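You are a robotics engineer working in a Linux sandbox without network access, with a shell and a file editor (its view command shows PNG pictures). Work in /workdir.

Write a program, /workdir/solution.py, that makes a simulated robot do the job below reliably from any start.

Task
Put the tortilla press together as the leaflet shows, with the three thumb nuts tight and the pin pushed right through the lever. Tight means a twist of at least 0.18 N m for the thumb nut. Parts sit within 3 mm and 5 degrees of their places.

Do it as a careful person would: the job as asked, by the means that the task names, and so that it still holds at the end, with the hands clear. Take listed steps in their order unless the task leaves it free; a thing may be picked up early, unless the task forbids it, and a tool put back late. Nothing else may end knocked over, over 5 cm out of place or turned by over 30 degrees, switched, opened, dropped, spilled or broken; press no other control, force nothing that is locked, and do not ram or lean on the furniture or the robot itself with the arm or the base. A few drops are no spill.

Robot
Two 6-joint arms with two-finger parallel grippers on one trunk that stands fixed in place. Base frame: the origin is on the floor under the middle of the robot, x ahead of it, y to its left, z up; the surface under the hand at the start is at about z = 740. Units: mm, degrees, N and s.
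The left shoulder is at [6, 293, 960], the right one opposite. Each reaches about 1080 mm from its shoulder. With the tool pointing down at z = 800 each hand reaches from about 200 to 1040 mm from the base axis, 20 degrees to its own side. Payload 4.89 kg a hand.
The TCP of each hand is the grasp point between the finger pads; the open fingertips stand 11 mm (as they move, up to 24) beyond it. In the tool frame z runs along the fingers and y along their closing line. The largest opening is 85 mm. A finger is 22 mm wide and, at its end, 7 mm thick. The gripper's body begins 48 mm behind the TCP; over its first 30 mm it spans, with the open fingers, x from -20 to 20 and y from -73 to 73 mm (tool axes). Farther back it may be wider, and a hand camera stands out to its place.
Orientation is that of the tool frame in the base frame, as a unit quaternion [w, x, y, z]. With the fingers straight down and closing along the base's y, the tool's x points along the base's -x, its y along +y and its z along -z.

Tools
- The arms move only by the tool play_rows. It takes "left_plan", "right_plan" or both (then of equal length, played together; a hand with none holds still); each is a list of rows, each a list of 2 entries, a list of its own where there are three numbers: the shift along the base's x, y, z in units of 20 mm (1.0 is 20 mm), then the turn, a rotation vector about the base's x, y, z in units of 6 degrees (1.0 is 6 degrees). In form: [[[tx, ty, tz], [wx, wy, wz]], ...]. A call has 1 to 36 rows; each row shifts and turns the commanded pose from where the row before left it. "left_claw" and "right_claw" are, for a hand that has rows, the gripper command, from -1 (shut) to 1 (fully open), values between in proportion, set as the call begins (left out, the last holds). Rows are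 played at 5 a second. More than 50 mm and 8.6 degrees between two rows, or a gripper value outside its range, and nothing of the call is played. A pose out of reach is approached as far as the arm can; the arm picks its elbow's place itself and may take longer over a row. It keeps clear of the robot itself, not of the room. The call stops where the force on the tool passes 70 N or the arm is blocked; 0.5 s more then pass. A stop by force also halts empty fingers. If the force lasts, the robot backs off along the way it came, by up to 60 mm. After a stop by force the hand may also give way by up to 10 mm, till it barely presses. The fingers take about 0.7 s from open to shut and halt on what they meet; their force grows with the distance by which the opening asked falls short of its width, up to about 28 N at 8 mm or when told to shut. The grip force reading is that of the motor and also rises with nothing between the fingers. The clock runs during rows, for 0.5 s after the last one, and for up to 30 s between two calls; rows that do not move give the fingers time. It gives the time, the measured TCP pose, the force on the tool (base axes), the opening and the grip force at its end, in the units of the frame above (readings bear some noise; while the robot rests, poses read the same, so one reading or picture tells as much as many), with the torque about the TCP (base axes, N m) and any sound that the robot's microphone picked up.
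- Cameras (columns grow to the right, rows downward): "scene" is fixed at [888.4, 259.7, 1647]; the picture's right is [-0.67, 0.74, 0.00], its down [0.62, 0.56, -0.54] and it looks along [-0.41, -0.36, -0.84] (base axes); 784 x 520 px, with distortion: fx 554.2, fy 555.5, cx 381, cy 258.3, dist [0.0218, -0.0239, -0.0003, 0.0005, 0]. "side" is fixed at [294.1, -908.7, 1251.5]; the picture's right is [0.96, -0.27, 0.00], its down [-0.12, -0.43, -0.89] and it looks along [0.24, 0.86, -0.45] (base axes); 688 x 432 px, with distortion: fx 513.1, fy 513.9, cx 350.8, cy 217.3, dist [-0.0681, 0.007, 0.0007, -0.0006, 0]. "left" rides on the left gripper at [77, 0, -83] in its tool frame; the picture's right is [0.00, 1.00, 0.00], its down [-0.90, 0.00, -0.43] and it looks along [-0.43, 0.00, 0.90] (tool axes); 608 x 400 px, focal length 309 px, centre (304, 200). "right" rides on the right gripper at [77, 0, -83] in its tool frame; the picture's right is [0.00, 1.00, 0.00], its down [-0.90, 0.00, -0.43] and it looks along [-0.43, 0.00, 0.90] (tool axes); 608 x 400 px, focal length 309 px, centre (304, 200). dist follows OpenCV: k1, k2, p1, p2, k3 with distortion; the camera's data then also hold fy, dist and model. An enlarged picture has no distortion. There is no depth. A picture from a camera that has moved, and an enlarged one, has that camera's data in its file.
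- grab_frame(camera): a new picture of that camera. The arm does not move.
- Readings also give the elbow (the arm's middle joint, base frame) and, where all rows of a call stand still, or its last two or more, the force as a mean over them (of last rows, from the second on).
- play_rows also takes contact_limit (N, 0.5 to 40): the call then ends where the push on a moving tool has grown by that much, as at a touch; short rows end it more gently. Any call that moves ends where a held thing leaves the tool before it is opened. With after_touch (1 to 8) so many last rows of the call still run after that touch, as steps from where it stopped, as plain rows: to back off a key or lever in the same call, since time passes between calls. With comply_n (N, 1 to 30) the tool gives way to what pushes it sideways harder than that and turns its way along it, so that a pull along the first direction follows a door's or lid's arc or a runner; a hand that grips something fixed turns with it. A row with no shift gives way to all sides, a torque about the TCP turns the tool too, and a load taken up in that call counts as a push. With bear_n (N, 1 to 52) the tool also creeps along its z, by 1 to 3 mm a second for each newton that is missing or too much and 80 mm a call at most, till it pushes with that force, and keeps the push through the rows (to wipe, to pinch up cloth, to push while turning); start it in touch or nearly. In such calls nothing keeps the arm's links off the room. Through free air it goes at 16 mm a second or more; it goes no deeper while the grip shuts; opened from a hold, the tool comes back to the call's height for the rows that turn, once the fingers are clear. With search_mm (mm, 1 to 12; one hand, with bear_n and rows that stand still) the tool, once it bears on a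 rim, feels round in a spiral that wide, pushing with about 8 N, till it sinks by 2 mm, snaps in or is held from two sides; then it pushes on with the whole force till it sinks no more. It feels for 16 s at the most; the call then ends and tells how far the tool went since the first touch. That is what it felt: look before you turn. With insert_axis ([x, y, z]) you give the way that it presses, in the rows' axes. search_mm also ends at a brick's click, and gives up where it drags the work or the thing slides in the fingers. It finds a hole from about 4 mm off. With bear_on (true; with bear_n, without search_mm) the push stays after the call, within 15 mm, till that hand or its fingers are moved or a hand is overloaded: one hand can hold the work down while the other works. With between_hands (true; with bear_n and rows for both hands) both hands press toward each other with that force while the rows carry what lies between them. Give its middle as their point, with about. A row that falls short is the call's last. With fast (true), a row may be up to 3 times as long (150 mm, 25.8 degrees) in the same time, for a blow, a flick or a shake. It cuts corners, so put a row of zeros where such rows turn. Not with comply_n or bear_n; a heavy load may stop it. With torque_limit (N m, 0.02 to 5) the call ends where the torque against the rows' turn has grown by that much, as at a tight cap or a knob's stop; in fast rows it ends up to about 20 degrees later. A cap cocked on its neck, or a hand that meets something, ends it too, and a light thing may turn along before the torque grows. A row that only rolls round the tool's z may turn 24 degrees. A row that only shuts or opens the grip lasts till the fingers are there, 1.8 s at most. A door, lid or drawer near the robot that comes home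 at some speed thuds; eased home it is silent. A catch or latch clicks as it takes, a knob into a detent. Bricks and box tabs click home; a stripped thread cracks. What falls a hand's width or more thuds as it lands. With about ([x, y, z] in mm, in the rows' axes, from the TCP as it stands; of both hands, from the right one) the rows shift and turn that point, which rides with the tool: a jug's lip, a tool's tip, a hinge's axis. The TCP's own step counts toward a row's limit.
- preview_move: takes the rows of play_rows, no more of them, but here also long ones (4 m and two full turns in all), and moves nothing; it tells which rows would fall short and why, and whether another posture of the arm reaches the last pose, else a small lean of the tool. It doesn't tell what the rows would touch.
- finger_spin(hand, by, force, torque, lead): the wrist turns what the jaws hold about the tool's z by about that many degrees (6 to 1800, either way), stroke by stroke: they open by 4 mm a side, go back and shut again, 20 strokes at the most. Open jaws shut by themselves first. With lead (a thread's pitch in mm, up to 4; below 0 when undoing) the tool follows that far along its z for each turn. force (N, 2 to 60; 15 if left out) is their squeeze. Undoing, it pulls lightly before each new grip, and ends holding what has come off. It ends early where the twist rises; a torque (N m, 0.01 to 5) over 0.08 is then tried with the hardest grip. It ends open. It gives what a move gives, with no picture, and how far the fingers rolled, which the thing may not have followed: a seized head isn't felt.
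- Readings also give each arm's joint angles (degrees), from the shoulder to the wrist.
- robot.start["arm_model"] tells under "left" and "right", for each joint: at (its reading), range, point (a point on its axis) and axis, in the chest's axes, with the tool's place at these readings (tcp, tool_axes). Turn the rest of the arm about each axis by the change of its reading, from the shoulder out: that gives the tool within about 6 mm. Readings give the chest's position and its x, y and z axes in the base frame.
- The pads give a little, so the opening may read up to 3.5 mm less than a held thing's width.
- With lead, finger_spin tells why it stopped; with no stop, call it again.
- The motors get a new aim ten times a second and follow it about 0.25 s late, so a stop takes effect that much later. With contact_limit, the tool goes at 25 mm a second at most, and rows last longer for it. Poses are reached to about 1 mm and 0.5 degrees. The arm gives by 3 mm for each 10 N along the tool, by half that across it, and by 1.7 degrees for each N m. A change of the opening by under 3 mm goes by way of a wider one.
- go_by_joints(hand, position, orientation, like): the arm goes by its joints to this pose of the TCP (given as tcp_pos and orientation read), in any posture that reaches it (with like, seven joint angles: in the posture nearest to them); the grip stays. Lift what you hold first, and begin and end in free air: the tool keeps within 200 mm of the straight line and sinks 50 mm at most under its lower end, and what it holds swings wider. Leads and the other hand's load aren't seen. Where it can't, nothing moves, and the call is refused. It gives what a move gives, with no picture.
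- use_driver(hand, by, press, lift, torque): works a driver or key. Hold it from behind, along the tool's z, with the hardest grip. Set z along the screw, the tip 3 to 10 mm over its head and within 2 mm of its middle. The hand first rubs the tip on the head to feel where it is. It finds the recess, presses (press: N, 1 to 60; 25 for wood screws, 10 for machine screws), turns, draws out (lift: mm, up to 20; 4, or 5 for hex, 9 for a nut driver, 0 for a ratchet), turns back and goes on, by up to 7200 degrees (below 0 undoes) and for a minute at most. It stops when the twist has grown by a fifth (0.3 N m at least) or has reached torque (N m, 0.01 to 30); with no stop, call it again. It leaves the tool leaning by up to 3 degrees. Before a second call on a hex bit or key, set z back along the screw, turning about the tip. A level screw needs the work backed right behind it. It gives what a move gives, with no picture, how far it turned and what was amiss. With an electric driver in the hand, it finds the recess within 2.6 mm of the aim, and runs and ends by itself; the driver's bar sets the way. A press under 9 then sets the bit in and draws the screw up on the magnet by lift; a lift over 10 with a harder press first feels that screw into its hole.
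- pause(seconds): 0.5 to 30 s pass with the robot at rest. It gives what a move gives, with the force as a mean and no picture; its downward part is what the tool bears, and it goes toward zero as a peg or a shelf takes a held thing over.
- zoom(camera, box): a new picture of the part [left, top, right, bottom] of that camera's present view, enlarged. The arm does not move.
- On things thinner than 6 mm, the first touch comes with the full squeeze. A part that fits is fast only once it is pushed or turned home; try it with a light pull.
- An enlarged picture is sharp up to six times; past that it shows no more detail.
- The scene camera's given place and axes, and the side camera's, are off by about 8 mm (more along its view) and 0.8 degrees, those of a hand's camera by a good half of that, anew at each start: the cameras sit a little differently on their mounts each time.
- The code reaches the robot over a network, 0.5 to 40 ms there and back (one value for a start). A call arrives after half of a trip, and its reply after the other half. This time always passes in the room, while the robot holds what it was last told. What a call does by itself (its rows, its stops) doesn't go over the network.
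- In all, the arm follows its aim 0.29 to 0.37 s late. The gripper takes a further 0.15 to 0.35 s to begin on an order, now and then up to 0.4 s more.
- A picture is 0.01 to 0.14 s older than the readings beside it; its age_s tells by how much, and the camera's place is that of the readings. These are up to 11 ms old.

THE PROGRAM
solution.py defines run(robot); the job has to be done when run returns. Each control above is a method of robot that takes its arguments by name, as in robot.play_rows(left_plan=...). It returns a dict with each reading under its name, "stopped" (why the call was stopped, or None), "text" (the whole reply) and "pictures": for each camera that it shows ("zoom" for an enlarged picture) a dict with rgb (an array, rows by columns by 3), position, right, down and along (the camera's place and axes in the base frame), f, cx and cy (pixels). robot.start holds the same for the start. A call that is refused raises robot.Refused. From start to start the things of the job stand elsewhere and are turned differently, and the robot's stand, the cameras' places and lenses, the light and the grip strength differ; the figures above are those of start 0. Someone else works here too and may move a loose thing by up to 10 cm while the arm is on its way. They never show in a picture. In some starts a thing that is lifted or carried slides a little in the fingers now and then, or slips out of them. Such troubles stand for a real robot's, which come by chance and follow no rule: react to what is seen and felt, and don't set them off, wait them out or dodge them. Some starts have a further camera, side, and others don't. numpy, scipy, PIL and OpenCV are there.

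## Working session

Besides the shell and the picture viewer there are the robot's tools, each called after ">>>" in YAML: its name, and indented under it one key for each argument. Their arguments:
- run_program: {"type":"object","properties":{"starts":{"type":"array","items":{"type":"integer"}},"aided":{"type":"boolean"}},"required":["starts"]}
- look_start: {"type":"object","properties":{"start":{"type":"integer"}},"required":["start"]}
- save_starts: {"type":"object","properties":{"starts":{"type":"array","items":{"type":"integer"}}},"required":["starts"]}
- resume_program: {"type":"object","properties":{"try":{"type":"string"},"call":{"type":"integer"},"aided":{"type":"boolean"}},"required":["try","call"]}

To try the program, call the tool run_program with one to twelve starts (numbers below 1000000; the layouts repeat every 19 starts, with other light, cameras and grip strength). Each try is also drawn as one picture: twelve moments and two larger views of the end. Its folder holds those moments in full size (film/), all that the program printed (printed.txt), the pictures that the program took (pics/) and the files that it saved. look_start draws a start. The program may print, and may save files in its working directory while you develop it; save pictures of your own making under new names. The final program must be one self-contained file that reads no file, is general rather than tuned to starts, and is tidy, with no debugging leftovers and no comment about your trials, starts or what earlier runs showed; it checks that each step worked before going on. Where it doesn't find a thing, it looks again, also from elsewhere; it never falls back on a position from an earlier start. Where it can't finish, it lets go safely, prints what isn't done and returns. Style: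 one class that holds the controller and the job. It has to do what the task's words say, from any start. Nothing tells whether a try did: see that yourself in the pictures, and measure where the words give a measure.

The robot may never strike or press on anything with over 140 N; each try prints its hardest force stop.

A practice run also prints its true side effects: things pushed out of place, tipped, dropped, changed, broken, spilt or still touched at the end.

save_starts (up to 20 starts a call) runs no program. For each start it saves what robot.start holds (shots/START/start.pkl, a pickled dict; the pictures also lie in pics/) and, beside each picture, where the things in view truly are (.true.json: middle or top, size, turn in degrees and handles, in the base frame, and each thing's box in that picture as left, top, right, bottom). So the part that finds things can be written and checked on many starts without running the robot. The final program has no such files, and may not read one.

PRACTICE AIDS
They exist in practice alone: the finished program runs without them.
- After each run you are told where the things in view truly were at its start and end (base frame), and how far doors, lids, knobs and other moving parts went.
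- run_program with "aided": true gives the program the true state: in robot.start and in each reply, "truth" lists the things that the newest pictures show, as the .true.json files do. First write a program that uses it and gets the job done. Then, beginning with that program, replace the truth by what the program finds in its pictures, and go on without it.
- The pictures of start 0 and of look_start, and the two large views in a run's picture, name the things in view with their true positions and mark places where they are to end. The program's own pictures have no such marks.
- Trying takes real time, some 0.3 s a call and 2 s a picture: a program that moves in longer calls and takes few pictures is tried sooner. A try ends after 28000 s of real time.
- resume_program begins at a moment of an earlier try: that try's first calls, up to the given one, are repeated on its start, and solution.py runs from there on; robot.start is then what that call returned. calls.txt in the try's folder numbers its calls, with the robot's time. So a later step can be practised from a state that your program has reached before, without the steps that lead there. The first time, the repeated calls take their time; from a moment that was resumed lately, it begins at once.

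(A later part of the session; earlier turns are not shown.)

View /workdir/view/a.png

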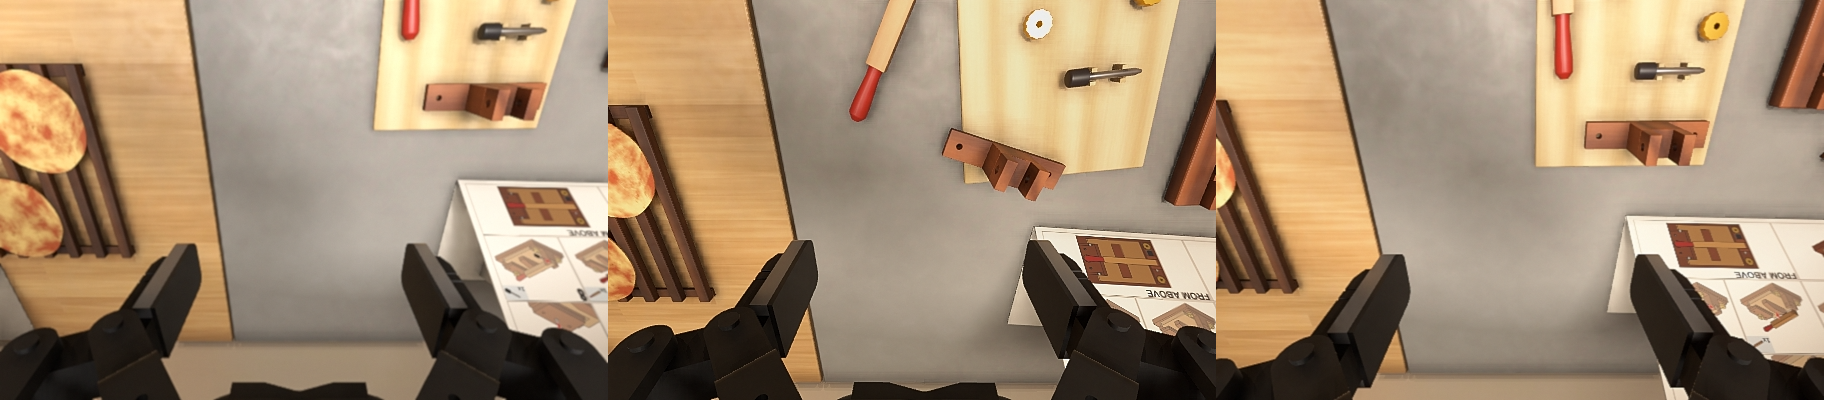

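```bash
cd /workdir && ls && wc -l src/*.py && cat src/b_models.py | head -80 && cat src/h_ctl.py | head -220
```

```text
a93.out
a94.out
a96.out
ba.py
cal0.pkl
data
devlib.py
ds.py
ds2.pkl
ds2.py
ds3.pkl
dv.py
e1.py
e2.py
e3.py
e4.py
ed.py
exp1.py
exp2.py
exp3.py
exp3a.py
exp3b.py
exp4.py
exp5.py
exp6.py
final.py
final_032.py
geo.pkl
geo.py
geo2.py
lg.sh
m.py
main_dev.py
main_part.py
main_res.py
mk.sh
mont.py
o.py
o0
o1
p1.py
p2.py
p3.py
p4.py
p5.py
p6.py
p7.py
pics
presses.pkl
runs
shots
solution.py
src
src_old
st_032_start93.pkl
st_032_start94.pkl
st_032_start96.pkl
start0
stub.py
t1.py
t10.py
t11.py
t12.py
t13.py
t14.py
t15.py
t16.out
t16.py
t17.out
t17.py
t18.py
t19.py
t2.py
t20.py
t21.py
t22.py
t23.py
t24.py
t24a.out
t24b.out
t25.py
t26.out
t26.py
t27.py
t27a.out
t27b.out
t28.py
t29.py
t3.py
t30.py
t31.py
t32.py
t33.py
t34.py
t35.py
t36.py
t37.py
t38.py
t39.py
t4.py
t5.py
t6.py
t7.py
t8.py
t9.py
view
  203 src/a_geom.py
  109 src/b_models.py
  124 src/c_edges.py
  306 src/d_search.py
   48 src/e_room.py
   69 src/f_arm.py
   92 src/g_plan.py
  778 src/h_ctl.py
   32 src/x_dev.py
 1761 total

# ---------------------------------------------------------------- the parts
# The press's frame: x runs from the fork to the hinge, z up, the origin under the base's middle.

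def base_shape():
    solids = [box((-132.4, 132.4), (-85, 85), (0, 25), "dark"),
              prism([(76.5, 25), (86.7, 25), (86.7, 38.3), (84.2, 40.8), (76.5, 40.8)], 1, -55, 55, "dark"),
              box((86.7, 96), (-55, 55), (25, 30.5), "dark"),
              prism([(96, 25), (131.4, 25), (131.4, 40.8), (98.5, 40.8), (96, 38.3)], 1, -55, 55, "dark"),
              rod(2, (114.5, 0), 40.8, 66.2, 2.95, "steel", [1])]
    for side in (-1, 1):
        solids += [rod(2, (114.5, 34.1 * side), 40.8, 47, 3, "steel"),
                   rod(2, (-111, 60.2 * side), 25, 49.7, 2.95, "steel", [1])]
    return shape(solids, mark="dark", perches=(0,))


def plate_shape():
    ridge = [(-59.3, 18.5), (59.3, 18.5), (59.3, 37.6), (23.9, 52.6), (-23.9, 52.6), (-59.3, 37.6)]
    ear = [(75.5, 0), (108.2, 0), (112.2, 4), (112.2, 14.5), (108.2, 18.5), (75.5, 18.5)]
    return shape([box((-75, 75.5), (-75.6, 75.6), (0, 18.5), "light"), prism(ridge, 0, -2.3, 27.5, "dark"),
                  prism(ear, 1, -75.6, -56.6, "light"), prism(ear, 1, 56.6, 75.6, "light"),
                  rod(1, (103.2, 10), -56.6, 56.6, 4, "steel")],
                 mark="dark", perches=(0, 8, 25), grips=[((12.6, 0, 36), X, 30, (12, 7))])


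def block_shape():
    holes = [ring(2, (10.45, y), z, 3.95) for y in (-34.1, 0, 34.1) for z in (-6, 6)]
    return shape([box((-27.5, 27.5), (-48, 48), (-6, 6), "dark")], holes, mark="dark", same=turns(X, 2),
                 twins=[turn(Z, 180)], ups=[Z, Z, Z, X, Y],
                 grips=[((0, 0, 0), X, 55, (3.7, 2)), ((15, 0, 0), Z, 12, (8,)), ((-15, 0, 0), Z, 12, (8,))])


def fork_shape():
    solids = [box((-17, 17), (-76, 76), (0, 11.6), "dark"), box((-17, 17), (-24, 24), (11.6, 51.8), "dark"),
              box((-17, 17), (-24, -12), (51.8, 80), "dark"), box((-17, 17), (12, 24), (51.8, 80), "dark")]
    holes = [ring(2, (0, y), z, 4) for y in (-60.3, 60.3) for z in (0, 11.6)]
    holes += [ring(1, (0, 64.3), y, 4.7) for y in (-24, -12, 12, 24)]
    return shape(solids, holes, mark="dark", same=turns(Z, 2), ups=[Z, Z, X, unit(X + Z), unit(4 * Y - 3 * Z), -Z],
                 rights=24, grips=[((0, 0, 54), Y, 48, (8, 3)), ((0, 0, 38), X, 34, (10, 4))])


def lever_shape():
    solids = [box((-123.2, 58.8), (-11, 11), (-11, 11), "light"), rod(0, (0, 0), 58.8, 72, 7.8, "red"),
              rod(0, (0, 0), 72, 104, (7.8, 10.6), "red"), rod(0, (0, 0), 104, 116, 10.6, "red"),
              rod(0, (0, 0), 116, 123.8, (10.6, 5), "red", [1])]
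    holes = [ring(1, (-112, 0), y, 4.8) for y in (-11, 11)]
    return shape(solids, holes, mark="red", same=turns(X, 2), twins=[turn(X, 90)], ups=[Z, Y],
                 grips=[((x, 0, 0), way, 22, (7, 4)) for x in (-5, 25, -35) for way in (Y, Z)])


def pin_shape():
    return shape([rod(0, (0, 0), -20.1, -18.8, (7, 9.4), "black", [0]), rod(0, (0, 0), -18.8, 0, 9.4, "black", [1]),
                  rod(0, (0, 0), 0, 52, 4, "steel"), rod(0, (0, 0), 52, 58.5, (4, 1.9), "steel", [1])],
                 spacing=1.5, mark="black", same=turns(X, 24), ups=[Z, Z, Z, X], perches=(0, 8, 17),
                 grips=[((-13.5, 0, 0), Y, 19, (8, 6, 4))])


def nut_shape():
    angles = np.arange(49) * np.pi / 24
    spokes, knurl = np.column_stack([np.cos(angles), np.sin(angles)]), 0.55 * np.cos(12 * angles)[:, None]
    rims = [np.insert((radius + knurl) * spokes, 2, z, axis=1) for radius, z in ((13.3, -3.7), (13, 8.5))]
    return shape([rod(2, (0, 0), -3.7, 8.5, 13.9, "brass"), rod(2, (0, 0), -8.5, -3.7, 8.4, "brass", [0])],
                 [list(zip(rim, rim[1:])) for rim in rims] + [ring(2, (0, 0), z, 3.4) for z in (-8.5, 8.5)],
                 mark="brass", same=turns(Z, 12), twins=[shift(0, 0, 5) @ turn(X, 180)], ups=[Z, -Z, X],
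                 rights=24, grips=[((0, 0, 2.5), turn(Z, 15)[:3, 0], 27, (8, 5.5, 3, 1))])


def board_shape(width):
    return shape([box((-160, 160), (-width / 2, width / 2), (0, 8), "pale")], mark="pale", same=turns(Z, 2), perches=(0,))


NUTS = ("first nut", "second nut", "third nut")
LOOSE = ("plate", "lever", "fork", "block", *NUTS, "pin")
BOARDS = ("wide board", "narrow board")
PARTS = {"base": base_shape(), "plate": plate_shape(), "block": block_shape(), "fork": fork_shape(),
         "lever": lever_shape(), "pin": pin_shape(), **dict.fromkeys(NUTS, nut_shape()),
         "wide board": board_shape(230), "narrow board": board_shape(210),
         "pin's rest": shape([box((3, 45), (-9, 9), (-20, -4.5), "pale")]),
         "leaflet": shape([prism([(0, 0), (40, 0), (136, 265), (135, 265)], 1, -210, 210, "grey")], mark="grey")}


# ---------------------------------------------------------------- the controller

OPEN = 85            # the widest gap, mm
TALLEST = 105        # no part stands higher than this over the table
LYING = 38           # nor one that lies flat on a board higher than this
MOST_LEAN = 55       # of a hand that sets a part down, degrees
STROKE = 60          # of the wrist on a nut, degrees
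TWISTS = (0.3, 0.26, 0.22)      # N m; a nut gets the first of these that the grip can give
ROUNDS = 14          # of looking and acting, for each step


class PressBuilder:
    """Follows the leaflet. Each round looks at the press and the step's part, and does what is still lacking.

    Whatever isn't as it should be raises RuntimeError, and the round begins anew.
    """

    def __init__(self, robot):
        self.robot, self.reading = robot, robot.start
        chest = frame(*np.array(robot.start["chest axes"]), robot.start["chest position"])
        self.arms = [SimpleNamespace(side=side, sign=sign, chain=arm_chain(robot.start["arm_model"][side], chest),
                                     f=robot.start["pictures"][side]["f"], mount=np.eye(4), bias=np.zeros(6),
                                     size=np.array(robot.start["pictures"][side]["rgb"].shape[1::-1]),
                                     cast=grey_cast(robot.start["pictures"][side]["rgb"]), table=740.0)
                     for side, sign in (("right", -1), ("left", 1))]
        self.arm = self.arms[1]
        self.poses = {}             # where each thing was last seen
        self.riding = {"base"}      # what goes along when the base moves
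        self.tight, self.done = set(), set()
        self.load = None
        self.on_table = None
        self.troubles = 0
        self.balks = collections.Counter()      # how often each arm could not do as it should with each part
        self.chance = np.random.default_rng(0)

    # ------------------------------------------------------------ readings and moves

    def read_pose(self):
        w, x, y, z = self.reading[self.arm.side + "_orientation"]
        return frame(*Rotation.from_quat([x, y, z, w]).as_matrix().T, self.reading[self.arm.side + "_tcp_pos"])

    def tool(self):
        """The tool's pose, with the reading's offset from the hand camera's place taken out."""
        pose = self.read_pose()
        return nudge(pose, self.arm.bias, pose[:3, 3])

    def gap(self):
        return self.reading[self.arm.side + "_finger_gap"]

    def grips(self, width):
        return abs(self.gap() - width) < 4.5 and self.reading[self.arm.side + "_gripper_force"] > 8

    def play(self, rows, gap=None, **options):
        """Plays rows for the working hand; gap is the opening to ask for. Tells why it stopped early, if it did."""
        if gap is not None:
            options[self.arm.side + "_claw"] = float(np.clip(2 * gap / OPEN - 1, -1, 1))
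        for first in range(0, len(rows), 36):
            self.reading = self.robot.play_rows(**{self.arm.side + "_plan": rows[first:first + 36]}, **options)
            if self.reading["stopped"]:
                log('    stop', self.reading["stopped"][:110], self.tool()[:3, 3], self.reading[self.arm.side + "_contact_force"], self.gap())  # dev
                break
        if self.load and not self.grips(self.load.width):
            name, self.poses[self.load.name] = self.load.name, self.tool() @ self.load.held
            self.load = None
            raise RuntimeError(f"the {name} slipped out of the fingers")
        return self.reading["stopped"]

    def move(self, *poses, gap=None, mm=40.0):
        """Goes through the poses in free air."""
        if self.play(rows_along([self.tool(), *poses], mm) + [STILL] * 2, gap):
            raise RuntimeError("the arm was stopped on its way")

    def feel(self, goal, limit=8, mm=5.0, **options):
        """Goes slowly toward the goal; tells whether it got there without meeting anything."""
        return not self.play(rows_along([self.tool(), goal], mm, 3) + [STILL] * 2, contact_limit=limit, **options)

    def route(self, goal, gap):
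        """The poses of a way to the goal that passes over all that stands there.

        A load goes low and round what is tall, and stays over the table, so that it has not far to fall.
        """
        here, chain = self.tool(), self.arm.chain
        start = np.array(self.reading[self.arm.side + "_joint angles"])[list(JOINTS)]
        end = joints_for(chain, goal)
        if end is None:
            raise RuntimeError("a pose is out of reach")
        length = np.linalg.norm(goal[:3, 3] - here[:3, 3])
        count = int(max(length / (15 if self.load else 36), np.abs(end - start).max() / 6.5)) + 2
        hand, heights, low = self.outline(gap), self.skyline(), self.load and length > 60
        turned, outlines = [], []
        for angles in np.linspace(start, end, count):
            turned.append(forward(chain, angles)[0])
            outlines.append(np.vstack([hand, carry(inv(turned[-1]), wrist_points(chain, angles))]))

        def bowed(bows):
            poses = np.array([here, *turned[1:-1], goal])
            poses[:, :3, 3] = curve(here[:3, 3], goal[:3, 3], bows, count)
            levels = [pose[2, 3] + self.lift_needed(pose, points, heights) for pose, points in zip(poses, outlines)]
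            least = poses[:, 2, 3].copy()
            if low:
                least[1:-1] = 0
            poses[:, 2, 3] = np.maximum(maximum_filter1d(levels, 3), least)
            return poses

        def exposure(poses):
            places = np.array([carry(pose @ self.load.held, PARTS[self.load.name].middle) for pose in poses])
            fall = places[:, 2] - self.arm.table + 300 * ~inland[cell(places)]
            return np.linalg.norm(np.diff(places, axis=0), axis=1) @ fall[1:]

        if low:
            inland = cv2.erode(self.on_table.astype(np.uint8), np.ones((29, 29), np.uint8)) > 0
            for poses in sorted(map(bowed, itertools.product(np.linspace(-0.75, 0.75, 11), repeat=2)), key=exposure)[:30]:
                if all(joints_for(chain, pose) is not None for pose in poses[2:-1:3]):
                    return poses
        return bowed((0, 0))

    def travel(self, goal, gap=None):
        """Goes up, over all that stands in the way, and gently down to the goal."""
        path = self.route(goal, max(gap or 0, self.gap()))
        if self.load: log('  route', self.load.name, [[*p[:2, 3].round().astype(int).tolist(), round(carry(p @ self.load.held, PARTS[self.load.name].corners)[:, 2].min() - self.arm.table)] for p in path[::2]])  # dev
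        if path[0][2, 3] > self.tool()[2, 3] + 2:
            self.move(path[0], mm=20)
        self.move(*path[1:], gap=gap, mm=25 if self.load else 40)
        if path[-1][2, 3] > goal[2, 3] + 0.5 and not self.feel(goal):
            raise RuntimeError("the hand met something on its way down")

    def settle(self, goal, point=(0, 0, 0), way=np.zeros(3), within=0.55):
        """Corrects the tool's pose till a point that rides with it is where the goal puts it, across way."""
        for attempt in range(6):
            miss = twist_between(self.tool(), goal, point)
            miss[:3] -= way * (miss[:3] @ way)
            if np.linalg.norm(miss[:3]) < within + 0.05 * attempt and np.abs(miss[3:]).max() < 0.47:
                break
            miss[3:] *= np.abs(miss[3:]) > 0.3
            self.move(nudge(self.tool(), 0.7 * miss, carry(self.tool(), point)), mm=5)
        log('    settled', attempt, miss)  # dev

    def park(self):
        self.travel(shift(470, 490 * self.arm.sign, self.arm.table + 310) @ DOWN, OPEN)

    def use(self, arm):
        if arm is not self.arm:
            self.park()
            self.arm = arm

    # ------------------------------------------------------------ what is in the way

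    def things(self, *without):
        """The solids and poses of all that is known to stand on the table."""
        without += (self.load.name,) if self.load else ()
        return [(PARTS[name].solids, pose) for name, pose in self.poses.items() if name not in without]

    def outline(self, gap):
        """Points all over the hand and its load, in the tool's frame."""
        points = hand_shape(min(round(gap), OPEN)).outline
        return np.vstack([points, carry(self.load.held, PARTS[self.load.name].outline)]) if self.load else points

    def skyline(self):
        """The heights to keep above. Only a load goes low, with room under it to swing or slide out of the fingers."""
        load, table = self.load, self.arm.table
        if not (load and load.goes_low):
            return np.maximum(relief(self.things(), table, 24), table + TALLEST) + 16
        model = PARTS[load.name]
        slide = tip_reach(load.width) - carry(load.held, model.corners)[:, 2].min()
        heights = np.maximum(relief(self.things(), table, 12), relief(self.things(*self.riding), table, 21))
        return np.maximum(heights, table + LYING) + np.clip(max(slide + 6, model.size / 4), 18, 60)

    @staticmethod
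    def lift_needed(tool, points, heights):
        points = carry(tool, points)
        return (heights[cell(points)] - points[:, 2]).max()

    def awkwardness(self, tool, gaps, things, room=1.2):
        """What speaks against a pose of the hand at these openings; endless if it is out of reach or lacks room."""
        points = carry(tool, np.vstack([hand_shape(round(gap)).outline for gap in gaps]))
        if clearance(points, things, self.arm.table) < room:
            return np.inf
        angles = joints_for(self.arm.chain, tool)
        if angles is None or clearance(wrist_points(self.arm.chain, angles), things, self.arm.table) < 5:
            return np.inf
        return abs(angles[5]) / 150 + 0.6 * max(0, 5 - clearance(points + 4 * Z, things, self.arm.table))

    # ------------------------------------------------------------ looking

    def picture(self, points=None):
        """A view from the working hand's camera, enlarged round these points if any are given."""
        arm, crop = self.arm, None
        if points is not None:
            whole = SimpleNamespace(pose=self.tool() @ CAMERA @ arm.mount, f=arm.f, centre=arm.size / 2)
            pixels = np.clip(project(whole, points), 0, arm.size)
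            share = max(((np.ptp(pixels, axis=0) + 30) / arm.size).max(), 0.2)
            if share < 0.85:
                corner = np.clip((pixels.min(0) + pixels.max(0) - share * arm.size) / 2, 0, arm.size * (1 - share))
                crop = [int(v) for v in (*corner, *(corner + share * arm.size))]
        reply = self.robot.zoom(camera=arm.side, box=crop) if crop else self.robot.grab_frame(camera=arm.side)
        view = make_view(reply["pictures"]["zoom" if crop else arm.side], arm.mount)
        view.tool, view.cast = view.told @ inv(CAMERA), arm.cast
        view.blockers = [(hand_shape(min(round(self.gap()), OPEN)).in_view, view.tool)]
        arm.bias = twist_between(self.read_pose(), view.tool, np.zeros(3))
        return study(view)

    def look_from(self, poses, count, points=None):
        """Pictures from the first count of these poses that are within reach and clear."""
        views, heights, hand = [], self.skyline(), self.outline(OPEN)
        for pose in poses:
            pose = shift(0, 0, max(0, self.lift_needed(pose, hand, heights) + 1)) @ pose
            if len(views) < count and joints_for(self.arm.chain, pose) is not None:
                self.travel(pose, OPEN)
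                views.append(self.picture(points))
        return views

    def look_at(self, target, distance, count=2, points=None):
        """Pictures of a place from several sides, which change after each trouble."""
        aside = (0, 30, -30)[self.troubles % 3]
        sides = ((-45, 28), (45, 28), (0, 12), (0, 42), (-90, 28), (90, 28), (-20, 50), (20, 50))
        return self.look_from([viewpoint(target, yaw + aside, pitch, distance) for yaw, pitch in sides], count, points)

    def survey(self):
        """Pictures of the working hand's half of the table."""
```

```bash
cd /workdir && cat src/f_arm.py && cat t39.py && cat final.py && cat mk.sh && grep -n "CAMERA" src/*.py
```

```text
# ---------------------------------------------------------------- the arms

JOINTS = (0, 1, 3, 4, 5, 6)
STILL = [[0, 0, 0], [0, 0, 0]]


def arm_chain(model, chest):
    """An arm's six turning joints in the base frame, at the readings of the start."""
    pick = {key: np.array(model[key], float)[list(JOINTS)] for key in ("at", "range", "point", "axis")}
    axes = Rotation.from_matrix(np.transpose(model["tool_axes"])).as_matrix()
    return SimpleNamespace(at=pick["at"], range=pick["range"], points=carry(chest, pick["point"]),
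                           axes=unit(pick["axis"] @ chest[:3, :3].T), tool=chest @ frame(*axes.T, model["tcp"]))


def forward(chain, angles):
    """The tool's pose at these joint angles, and a point on and the axis of each joint."""
    rotations = Rotation.from_rotvec(chain.axes * (angles - chain.at)[:, None], degrees=True).as_matrix()
    pose, points, axes = np.eye(4), [], []
    for rotation, point, axis in zip(rotations, chain.points, chain.axes):
        points.append(carry(pose, point))
        axes.append(pose[:3, :3] @ axis)
        pose = pose @ frame(*rotation.T, point - rotation @ point)
    return pose @ chain.tool, np.array(points), np.array(axes)


def joints_for(chain, goal):
    """Joint angles, in the start's posture, that reach the goal well within their ranges; else None."""
    angles = chain.at.copy()
    spin = turn_between(chain.tool, goal)[2]
    angles[5] += spin * chain.axes[5, 2]
    for _ in range(40):
        pose, points, axes = forward(chain, angles)
        miss = twist_between(pose, goal, np.zeros(3))
        if np.abs(miss).max() < 0.05:
            angles[5] = wrap(angles[5])
            room = min((angles - chain.range[:, 0]).min(), (chain.range[:, 1] - angles).min())
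            return angles if room > 6 and angles[2] > 20 and 25 < angles[4] < 155 else None
        step = np.linalg.lstsq(np.vstack([np.radians(np.cross(axes, pose[:3, 3] - points)).T, axes.T]), miss)[0]
        angles += step / max(1.0, np.abs(step).max() / 25)
    return None


def wrist_points(chain, angles):
    """Points all round the wrist's links and the forearm's end."""
    elbow, outer, inner = forward(chain, angles)[1][2:5]
    centres = np.vstack([np.linspace(inner, outer, 3), np.linspace(outer, elbow, 9)[1:4]])
    ways = unit(np.array([way for way in itertools.product((-1, 0, 1), repeat=3) if any(way)], float))
    return (centres[:, None] + 58 * ways).reshape(-1, 3)


def curve(start, end, bows, count):
    """Evenly spaced points on a way that bows aside early and late, by these shares of its length."""
    share = np.linspace(0, 1, 60)[:, None]
    aside = 3 * share * (1 - share) * (bows[0] * (1 - share) + bows[1] * share)
    points = start + share * (end - start) + aside * np.cross(Z, end - start)
    run = np.r_[0, np.cumsum(np.linalg.norm(np.diff(points, axis=0), axis=1) + 1e-9)]
    return np.column_stack([np.interp(np.linspace(0, run[-1], count), run, values) for values in points.T])


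def rows_along(poses, mm=45.0, degrees=8.0):
    """The rows of play_rows that lead through these poses."""
    rows = []
    for a, b in zip(poses, poses[1:]):
        way, spin = b[:3, 3] - a[:3, 3], turn_between(a, b)
        count = int(max(1, np.ceil(np.linalg.norm(way) / mm), np.ceil(np.linalg.norm(spin) / degrees)))
        rows += [[(way / count / 20).tolist(), (spin / count / 6).tolist()]] * count
    return rows

exec(open('stub.py').read())
for d in sorted(glob.glob('shots/*'),key=lambda d:int(d.split('/')[-1]))[19:]:
    S=pickle.load(open(d+'/start.pkl','rb')); out=[]
    for side in ('right','left'):
        w,x,y,z=S[side+'_orientation']; T=frame(*Rotation.from_quat([x,y,z,w]).as_matrix().T,S[side+'_tcp_pos'])
        M=inv(T)@make_view(S['pictures'][side]).told
        out+= [M[:3,3].round(1), turn_between(CAMERA,M).round(1), S['pictures'][side]['f']]
    print(d,*out)
ims=[]
for k in (102,104,121):
    S=pickle.load(open(f'shots/{k}/start.pkl','rb')); ims.append(S['pictures']['right']['rgb'][:,:,::-1])
cv2.imwrite('view/a.png',np.hstack(ims))
print(S['text'][:1500]); print(S['pictures']['right'].keys())
import glob, re
HEAD = '''"""Puts the tortilla press together: plate, hinge block and its nut, fork and its two nuts, lever, pin.

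The parts are found by fitting their shapes to the hand cameras' pictures. Each step is looked at
again after it has been done, and is repeated till it is seen to be right.
"""
'''
TAIL = '''

def run(robot):
    PressBuilder(robot).run()
'''
parts = []
for f in sorted(glob.glob('src/[a-h]_*.py')):
    parts.append(''.join(l for l in open(f) if not l.rstrip().endswith('# dev')).strip('\n'))
s = HEAD + '\n\n\n'.join(parts) + '\n' + TAIL
def sub(a, b):
    global s
    assert s.count(a) == 1, a
    s = s.replace(a, b)
sub('def assemble(self, index=0):', 'def assemble(self):')
sub('        rounds = [0] * len(steps)\n', '        index, rounds = 0, [0] * len(steps)\n')
sub('best, most, at = pose, value, (x, y, yaw)', 'best, most = pose, value')
sub('''        for value, pose in best_fits("leaflet", stands, views, ())[:1]:''', '''        for _, pose in best_fits("leaflet", stands, views, ())[:1]:''')
s = re.sub(r'\n{4,}', '\n\n\n', s)
open('solution.py', 'w').write(s)
cat src/[a-h]_*.py src/x_dev.py "$@" > solution.py
src/b_models.py:84:CAMERA = frame(Y, unit(np.array([-0.9027, 0, -0.4303])), unit(np.array([-0.4303, 0, 0.9027])), (77, 0, -83))
src/g_plan.py:90:    camera = turn(Z, yaw) @ turn(Y, 25.5 - pitch) @ DOWN @ CAMERA
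src/g_plan.py:92:    return camera @ inv(CAMERA)
src/h_ctl.py:190:            whole = SimpleNamespace(pose=self.tool() @ CAMERA @ arm.mount, f=arm.f, centre=arm.size / 2)
src/h_ctl.py:198:        view.tool, view.cast = view.told @ inv(CAMERA), arm.cast
```

```bash
cd /workdir && sed -n 220,520p src/h_ctl.py
```

```text
        """Pictures of the working hand's half of the table."""
        aside, table = (0, 25, -25)[self.troubles % 3], self.arm.table
        plan = [(460, 450, 14, 400), (760, 360, 42, 520), (460, 220, 14, 400), (760, 90, 42, 520), (460, -20, 14, 400)]
        return self.look_from([viewpoint(np.array([x, self.arm.sign * y, table]), aside, pitch, distance)
                               for x, y, pitch, distance in plan], len(plan))

    def places(self, name, without, near, radius):
        """Points on which a thing may rest, within radius of near."""
        heights = relief(self.things(name, *without), self.arm.table)
        area = self.on_table & IN_REACH & (np.linalg.norm(GRID - near[:2], axis=2) < radius)
        places = [np.insert(GRID[area], 2, self.arm.table + rise, axis=1) for rise in PARTS[name].perches]
        raised = area & (heights > self.arm.table + 12) & (name in LOOSE)
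        return np.vstack([*places, np.column_stack([GRID[raised], heights[raised]])])

    def seek(self, name, views, tries, without=(), near=np.zeros(2), radius=np.inf):
        """Yields the merit and pose of the best fit of a thing in the views, then those at other places."""
        without = (*without, "pin's rest")
        places = self.places(name, without, near, radius)
        for _ in range(tries):
            found = search(name, views, places, self.things(name, *without)) if views and len(places) else []
            log('  seek', name, [(round(m, 2), carry(T, PARTS[name].middle).round().tolist(), round(lean(T[:3, 2]))) for m, T in found[:2]])  # dev
            if not found or found[0][0] < 0.25:
                return
            mark = mark_at(name, found[0][1])
            if self.on_table[cell(mark)]:
                yield found[0]
            places = places[np.linalg.norm(places[:, :2] - mark[:2], axis=1) > 35]

    def guesses(self, name, without=()):
        """Where a thing may be: where it was last, then what a look round there shows, then the whole table."""
        if name in self.poses:
            yield self.poses[name]
            last = np.r_[self.poses[name][:2, 3], self.arm.table + 15]
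            for _, pose in self.seek(name, self.look_at(last, 360, 4), 2, without, last, 230):
                yield pose
        views = self.survey()
        self.use(self.other_arm())
        for _, pose in self.seek(name, views + self.survey(), 3, without):
            yield pose

    def other_arm(self):
        return self.arms[self.arm is self.arms[0]]

    def arm_for(self, step, pose):
        """The arm for a part that lies so: best one on its side that reaches its seat too, and hasn't balked at it."""
        def beyond(arm, place):
            over = shift(place[:2, 3], arm.table + 150) @ DOWN
            return arm.sign * place[1, 3] < -300 or joints_for(arm.chain, over) is None

        def cost(arm):
            across = arm.sign * (self.poses["base"][1, 3] - pose[1, 3])
            short = any(beyond(arm, self.backed(step, self.seat(step), share)) for share in (0, 1.4))
            return (across + 200 * (arm is not self.arm) + 400 * self.balks[step.name, arm.side]
                    + 2000 * short + 8000 * beyond(arm, pose))

        return min(self.arms, key=cost)

    def note(self, name, pose):
        """Remembers where a thing was seen. A pin that lies level over the board shows where its rest is."""
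        pose = self.poses[name] = tidy(name, pose)
        if name == "pin" and abs(pose[2, 3] - self.arm.table - 26) < 4 and abs(pose[2, 0]) < 0.06:
            self.poses["pin's rest"] = shift(pose[:3, 3]) @ turn(Z, heading(pose[:3, 0]))

    def find(self, step):
        """Measures the pose of the step's part from close by."""
        name, model = step.name, PARTS[step.name]
        others = self.things(name, "pin's rest")
        for guess in self.guesses(name):
            self.use(self.arm_for(step, guess))
            views = self.look_at(carry(guess, model.middle), 250, points=carry(guess, model.corners))
            borne_out = functools.partial(support, model, views=views, others=others)
            tilt = 150 / model.size
            spreads = [3, 3, 3, tilt + 1, tilt + 1, 2 * tilt + 1]
            pose = refine(name, guess, views, spreads, others)
            rivals = (at_rest(model, pose), *(pose @ twin for twin in model.twins))
            fits = [pose, *(refine(name, rival, views, spreads, others) for rival in rivals)]
            if name == "pin" and name in self.riding:
                fits += [fit(model, self.seat(step) @ shift(-back, 0, 0), views, (2, 1.5, 1), stiffness([1] * 6), others)
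                         for back in np.arange(0, 40, 1.5)]
            if max(map(borne_out, fits)) < 0.62:
                fits += [other for _, other in self.seek(name, views, 1, near=mark_at(name, guess), radius=50)]
            rank = functools.partial(evidence, model, views=views, others=others)
            pose = max(fits + resting_fits(model, max(fits, key=rank), views, others), key=rank)
            log('  find', name, show(pose), [round(float(borne_out(T)), 2) for T in (pose, *fits[:3])], [round(evidence(model, T, views, others)) for T in (pose, *fits[:3])], 'merit', merit(name, pose, views, others), 'off', np.linalg.norm(carry(pose, model.middle) - carry(guess, model.middle)))  # dev
            save(name, views, [(model, pose)])  # dev
            alike = name in self.riding or merit(name, pose, views, others) > 0.5
            if borne_out(pose) > 0.55 and alike and not crowded(name, pose[None], others)[0]:
                self.note(name, pose)
                return
        raise RuntimeError(f"the {name} can't be found")

    def fit_press(self, step, views, trust):
        """The base's pose as the views show it together with the parts that are on it, and its support.

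        A pose aside of the known one has to be better by trust.
        """
        guess, names = self.poses["base"], sorted(self.riding - {step.name})
        press = joined([(PARTS[name], inv(guess) @ self.poses[name]) for name in names])
        others, belief = self.things(*names, *BOARDS), stiffness([4, 4, 0.01, 0.01, 0.01, 1.5])
        best, most = guess, -np.inf
        for x, y, yaw in itertools.product((0, -4, 4), (0, -4, 4), (0, -1.5, 1.5)):
            pose = fit(press, guess, views, (3, 2, 1.5, 1, 1), belief, others, guess @ shift(x, y, 0) @ turn(Z, yaw))
            value = support(press, pose, views, others) - trust * any((x, y, yaw))
            if value > most:
                best, most, at = pose, value, (x, y, yaw)
            if most > 0.7 - trust:
                break
        log('  press', show(best), [round(float(most), 2)], 'moved', twist_between(guess, best, np.zeros(3))[[0, 1, 5]], at, (x, y, yaw))  # dev
        save('press', views[:1], [(press, best)])  # dev
        return best, most

    def move_press(self, pose):
        change = pose @ inv(self.poses["base"])
        self.poses.update({name: change @ self.poses[name] for name in self.riding})

    def find_press(self, step):
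        """Measures the base's pose, from over the step's seat; the plate, once on, tells where to look for it."""
        model, known = PARTS["base"], dict(self.poses)
        sign = "plate" if "plate" in self.done else "base"
        for guess in self.guesses(sign, tuple(self.riding)):
            guess = guess @ inv(known[sign]) @ known["base"]
            guess = shift(guess[:2, 3], self.arm.table) @ turn(Z, heading(guess[:3, 0]))
            self.move_press(guess)
            views = self.look_at(carry(guess, (0.5 * step.seat[0, 3], 0, 30)), 280, points=carry(guess, model.corners))
            pose, value = self.fit_press(step, views, 0.02)
            if value > 0.45:
                firm = stiffness([0.3, 0.3, 0.01, 0.01, 0.01, 0.15])
                self.move_press(pose)
                self.move_press(fit(model, pose, views, (1.5, 1, 1), firm, self.things("base", *BOARDS)))
                log('  base', show(self.poses["base"]), twist_between(pose, self.poses["base"], np.zeros(3))[[0, 1, 5]])  # dev
                return
            self.poses.update(known)
        raise RuntimeError("the base can't be found")

    def calibrate(self):
        """Finds the base, and with it where the working hand's camera sits. Gives the views of the table."""
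        model, table_views = PARTS["base"], self.survey()
        self.on_table = table_top(table_views, self.arm.table)
        for _, guess in self.seek("base", table_views, 3):
            middle = carry(guess, (0, 0, 30))
            sides = ((0, 15, 330), (80, 40, 300), (50, 10, 250), (0, 40, 260), (-50, 10, 250), (-80, 30, 300))
            views = self.look_from([viewpoint(middle, -self.arm.sign * yaw, pitch, distance)
                                    for yaw, pitch, distance in sides], len(sides), carry(guess, model.corners))
            for view in views:
                view.pose = view.told
            pose, mount = fit_mount(guess, views)
            log('  calibrated', self.arm.side, len(views), show(pose), show(mount), [round(support(model, pose, [v]), 2) for v in views])  # dev
            if len(views) > 3 and min(support(model, pose, [view]) for view in views) > 0.5:
                self.poses["base"], self.arm.mount, self.arm.table = pose, mount, pose[2, 3]
                for view in table_views:
                    view.pose = view.told @ mount
                return table_views
        raise RuntimeError("the base can't be found")

    def take_stock(self, views):
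        """Finds the leaflet, the boards and the parts in views of the whole table."""
        self.on_table = table_top(views, self.arm.table)
        x, y, _ = self.poses["base"][:3, 3]
        stands = np.array([shift(x + dx, y + dy, self.arm.table) @ turn(Z, yaw) for dx in range(110, 360, 8)
                           for dy in range(-180, 181, 12) for yaw in range(-18, 19, 3)])
        for value, pose in best_fits("leaflet", stands, views, ())[:1]:
            log('  leaflet', value, show(pose))  # dev
            self.poses["leaflet"] = pose
        boards = sorted(BOARDS, key=lambda name: -next(self.seek(name, views, 1), [0])[0])
        for name in (*boards, *LOOSE):
            for _, pose in itertools.islice(self.seek(name, views, 3, near=np.array([x, y]), radius=550), 1):
                self.note(name, pose)
        log('  stock', {n: carry(T, PARTS[n].middle).round().tolist() for n, T in self.poses.items()})  # dev
        save('stock', views, [(PARTS[n], T) for n, T in self.poses.items()])  # dev

    # ------------------------------------------------------------ planning

    def seat(self, step):
        """Where the step's part belongs."""
        base = self.poses["base"]
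        if not any(step.follows):
            return base @ step.seat
        play = twist_between(FORK_SEAT, inv(base) @ self.poses["fork"], (0, 0, 64))[:3]
        return base @ shift(play * step.follows) @ step.seat

    def way(self, step):
        return self.poses["base"][:3, :3] @ step.way

    def backed(self, step, pose, share=1.0):
        """A pose at the seat, taken back along the step's way to where the part hovers."""
        return shift(-share * step.hover * self.way(step)) @ pose

    def misses(self, step):
        """How far the part's probes are from their places, in the press's axes."""
        seat, pose = self.seat(step), self.poses[step.name]
        misses = min((carry(pose @ same, step.probes) - carry(seat, step.probes) for same in PARTS[step.name].same),
                     key=np.linalg.norm)
        return misses @ self.poses["base"][:3, :3]

    def placing(self, step, held, width, room=0.0):
        """The tool's best pose for putting a part that is held so on its seat; None if there is none."""
        goals = [self.seat(step) @ same @ inv(held) for same in PARTS[step.name].same]
        things = self.things(step.name)

        def extra(goal):
            if joints_for(self.arm.chain, self.backed(step, goal, 1.2)) is None:
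                return np.inf
            return self.awkwardness(goal, (width, width + 6), things, room)

        return cheapest([(lean(-goal[:3, 2]) / 8, goal) for goal in goals if lean(-goal[:3, 2]) < 25], extra)

    def best_grasp(self, step, candidates, things):
        """The best of these grasps of the step's part: one with which it can be seated, or else at least be righted."""
        name, pose = step.name, self.poses[step.name]
        own, options = [(PARTS[name].solids, pose)], []
        for grasp in candidates:
            slant = lean(-pose[:3, :3] @ grasp.tool[:3, 2])
            if slant < 62:
                whim = self.chance.uniform(0, min(self.troubles, 3))
                options.append((grasp.dislike + slant / 10 + max(0, grasp.askew - MOST_LEAN + 5) / 2 + whim, grasp))

        def extra(grasp):
            tool = pose @ grasp.tool
            cost = self.awkwardness(tool, (grasp.width, grasp.width + 12), things)
            if cost == np.inf or joints_for(self.arm.chain, tool @ shift(0, 0, -60)) is None:
                return np.inf
            if clearance(carry(tool, hand_shape(grasp.width + 12).outline), own, self.arm.table) < 1.2:
                return np.inf
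            return cost + 8 * (grasp.exact and self.placing(step, inv(grasp.tool), grasp.width, 1.5) is None)

        return cheapest(options, extra)

    def choose_grasp(self, step):
        """A grasp that has room. Failing that, the fingers feel for one among the loose things, which may have moved."""
        name, things = step.name, self.things(step.name)
        grasp = self.best_grasp(step, grasps(name), things)
        grasp = grasp or self.best_grasp(step, makeshift_grasps(name, self.poses[name]), things)
        if grasp is None and self.balks[name, self.arm.side]:
            grasp = self.best_grasp(step, grasps(name), self.things(name, "pin's rest", *set(LOOSE) - self.riding))
        return grasp

    def resting_place(self, step):
        """The tool's pose for setting the load down on a free spot, as nearly upright as the hand can turn it.

        What would tip back from there is laid on its side, its top toward the robot, to be righted with the next grip.
        """
        model, held, here, seat = PARTS[self.load.name], self.load.held, self.tool(), self.seat(step)
        held = min((held @ same for same in model.same), key=lambda pose: pose[2, 2])
        up = held[:3, 2]
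        on_side = lean(-up) > MOST_LEAN + model.rights
        if on_side:
            up = unit(up[2] * up - Z + 1e-6 * X)
        heights, things = relief(self.things(), self.arm.table, 15), self.things()
        spots = [carry(self.poses[board], (x, y, 8)) for board in BOARDS if board in self.poses
                 for x in range(-100, 101, 40) for y in (-50, 0, 50)] + [self.load.came_from]
        gaps = (self.load.width, self.load.width + 10)
        points = np.vstack([carry(held, model.corners), *(hand_shape(gap).corners - 0.5 * Z for gap in gaps)])
        askew, axis = lean(-up), unit(np.cross(-Z, up) + 1e-6 * Y)
        options = []
        for slant in {min(askew, most) for most in (MOST_LEAN, MOST_LEAN - 10, 30, 0)}:
            upright = turn_onto(turn(axis, slant)[:3, :3] @ -Z, Z)
            low = min(carry(upright, points[:len(model.corners)])[:, 2].min() - 0.5,
                      carry(upright, points[len(model.corners):])[:, 2].min() - 2.5)
            for spin, spot in itertools.product(turns(Z, 12), spots):
                tool = spin @ upright
                tool[:3, 3] = spot - np.r_[carry(tool @ held, model.middle)[:2], low]
                route = np.linalg.norm(spot - here[:3, 3]) + 2 * np.linalg.norm(spot - seat[:3, 3])
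                cost = (askew - slant) / 4 + route / 200 + self.chance.uniform(0, 0.3)
                if on_side:
                    cost += 4 * (tool @ held)[0, 2]
                elif self.load.name in ("plate", "block", "lever"):
                    cost += np.linalg.norm(turn_between(tool @ held, seat)) / 60
                options.append((cost, (tool, spot[2])))

        def extra(option):
            tool, floor = option
            if heights[cell(carry(tool @ held, model.outline))].max() > floor + 3:
                return np.inf
            return self.awkwardness(tool, gaps, things)

        return (cheapest(options, extra) or (None,))[0]

    # ------------------------------------------------------------ handling

    def reach_for(self, name, goal, gap):
        """Brings the open fingers round a part, after a last look that it is still there."""
        model, pose = PARTS[name], self.poses[name]
        self.travel(goal @ shift(0, 0, -45), gap)
        view, others = self.picture(carry(pose, model.corners)), self.things(name, "pin's rest")
        seen = fit(model, pose, [view], (2.5, 2, 1.5, 1), stiffness([1, 1, 1, 1, 1, 1]), others)
        log('  before', name, support(model, seen, [view], others), twist_between(pose, seen, model.middle))  # dev
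        save('before ' + name, [view], [(model, seen)])  # dev
        if support(model, seen, [view], others) < 0.33 or np.linalg.norm(twist_between(pose, seen, model.middle)[:3]) > 4:
            raise RuntimeError(f"the {name} is no longer where it was")
        self.settle(goal @ shift(0, 0, -45), way=goal[:3, 2], within=1.5)
        if not self.feel(goal, 6):
            raise RuntimeError(f"the fingers met something by the {name}")
        self.settle(goal, within=1.0)

    def pick(self, step, grasp):
        name = step.name
        goal = self.poses[name] @ grasp.tool
        log('  grasp', name, 'slant', lean(-goal[:3, 2]), 'askew', grasp.askew, 'dislike', grasp.dislike, grasp.exact, 'yaw', heading(-goal[:3, 0]))  # dev
        self.reach_for(name, goal, grasp.width + 12)
        off = twist_between(np.eye(4), inv(self.tool()) @ goal, np.zeros(3)) * [1, 0, 1, 0, 1, 0]
        self.play([STILL] * 3, 0)
```

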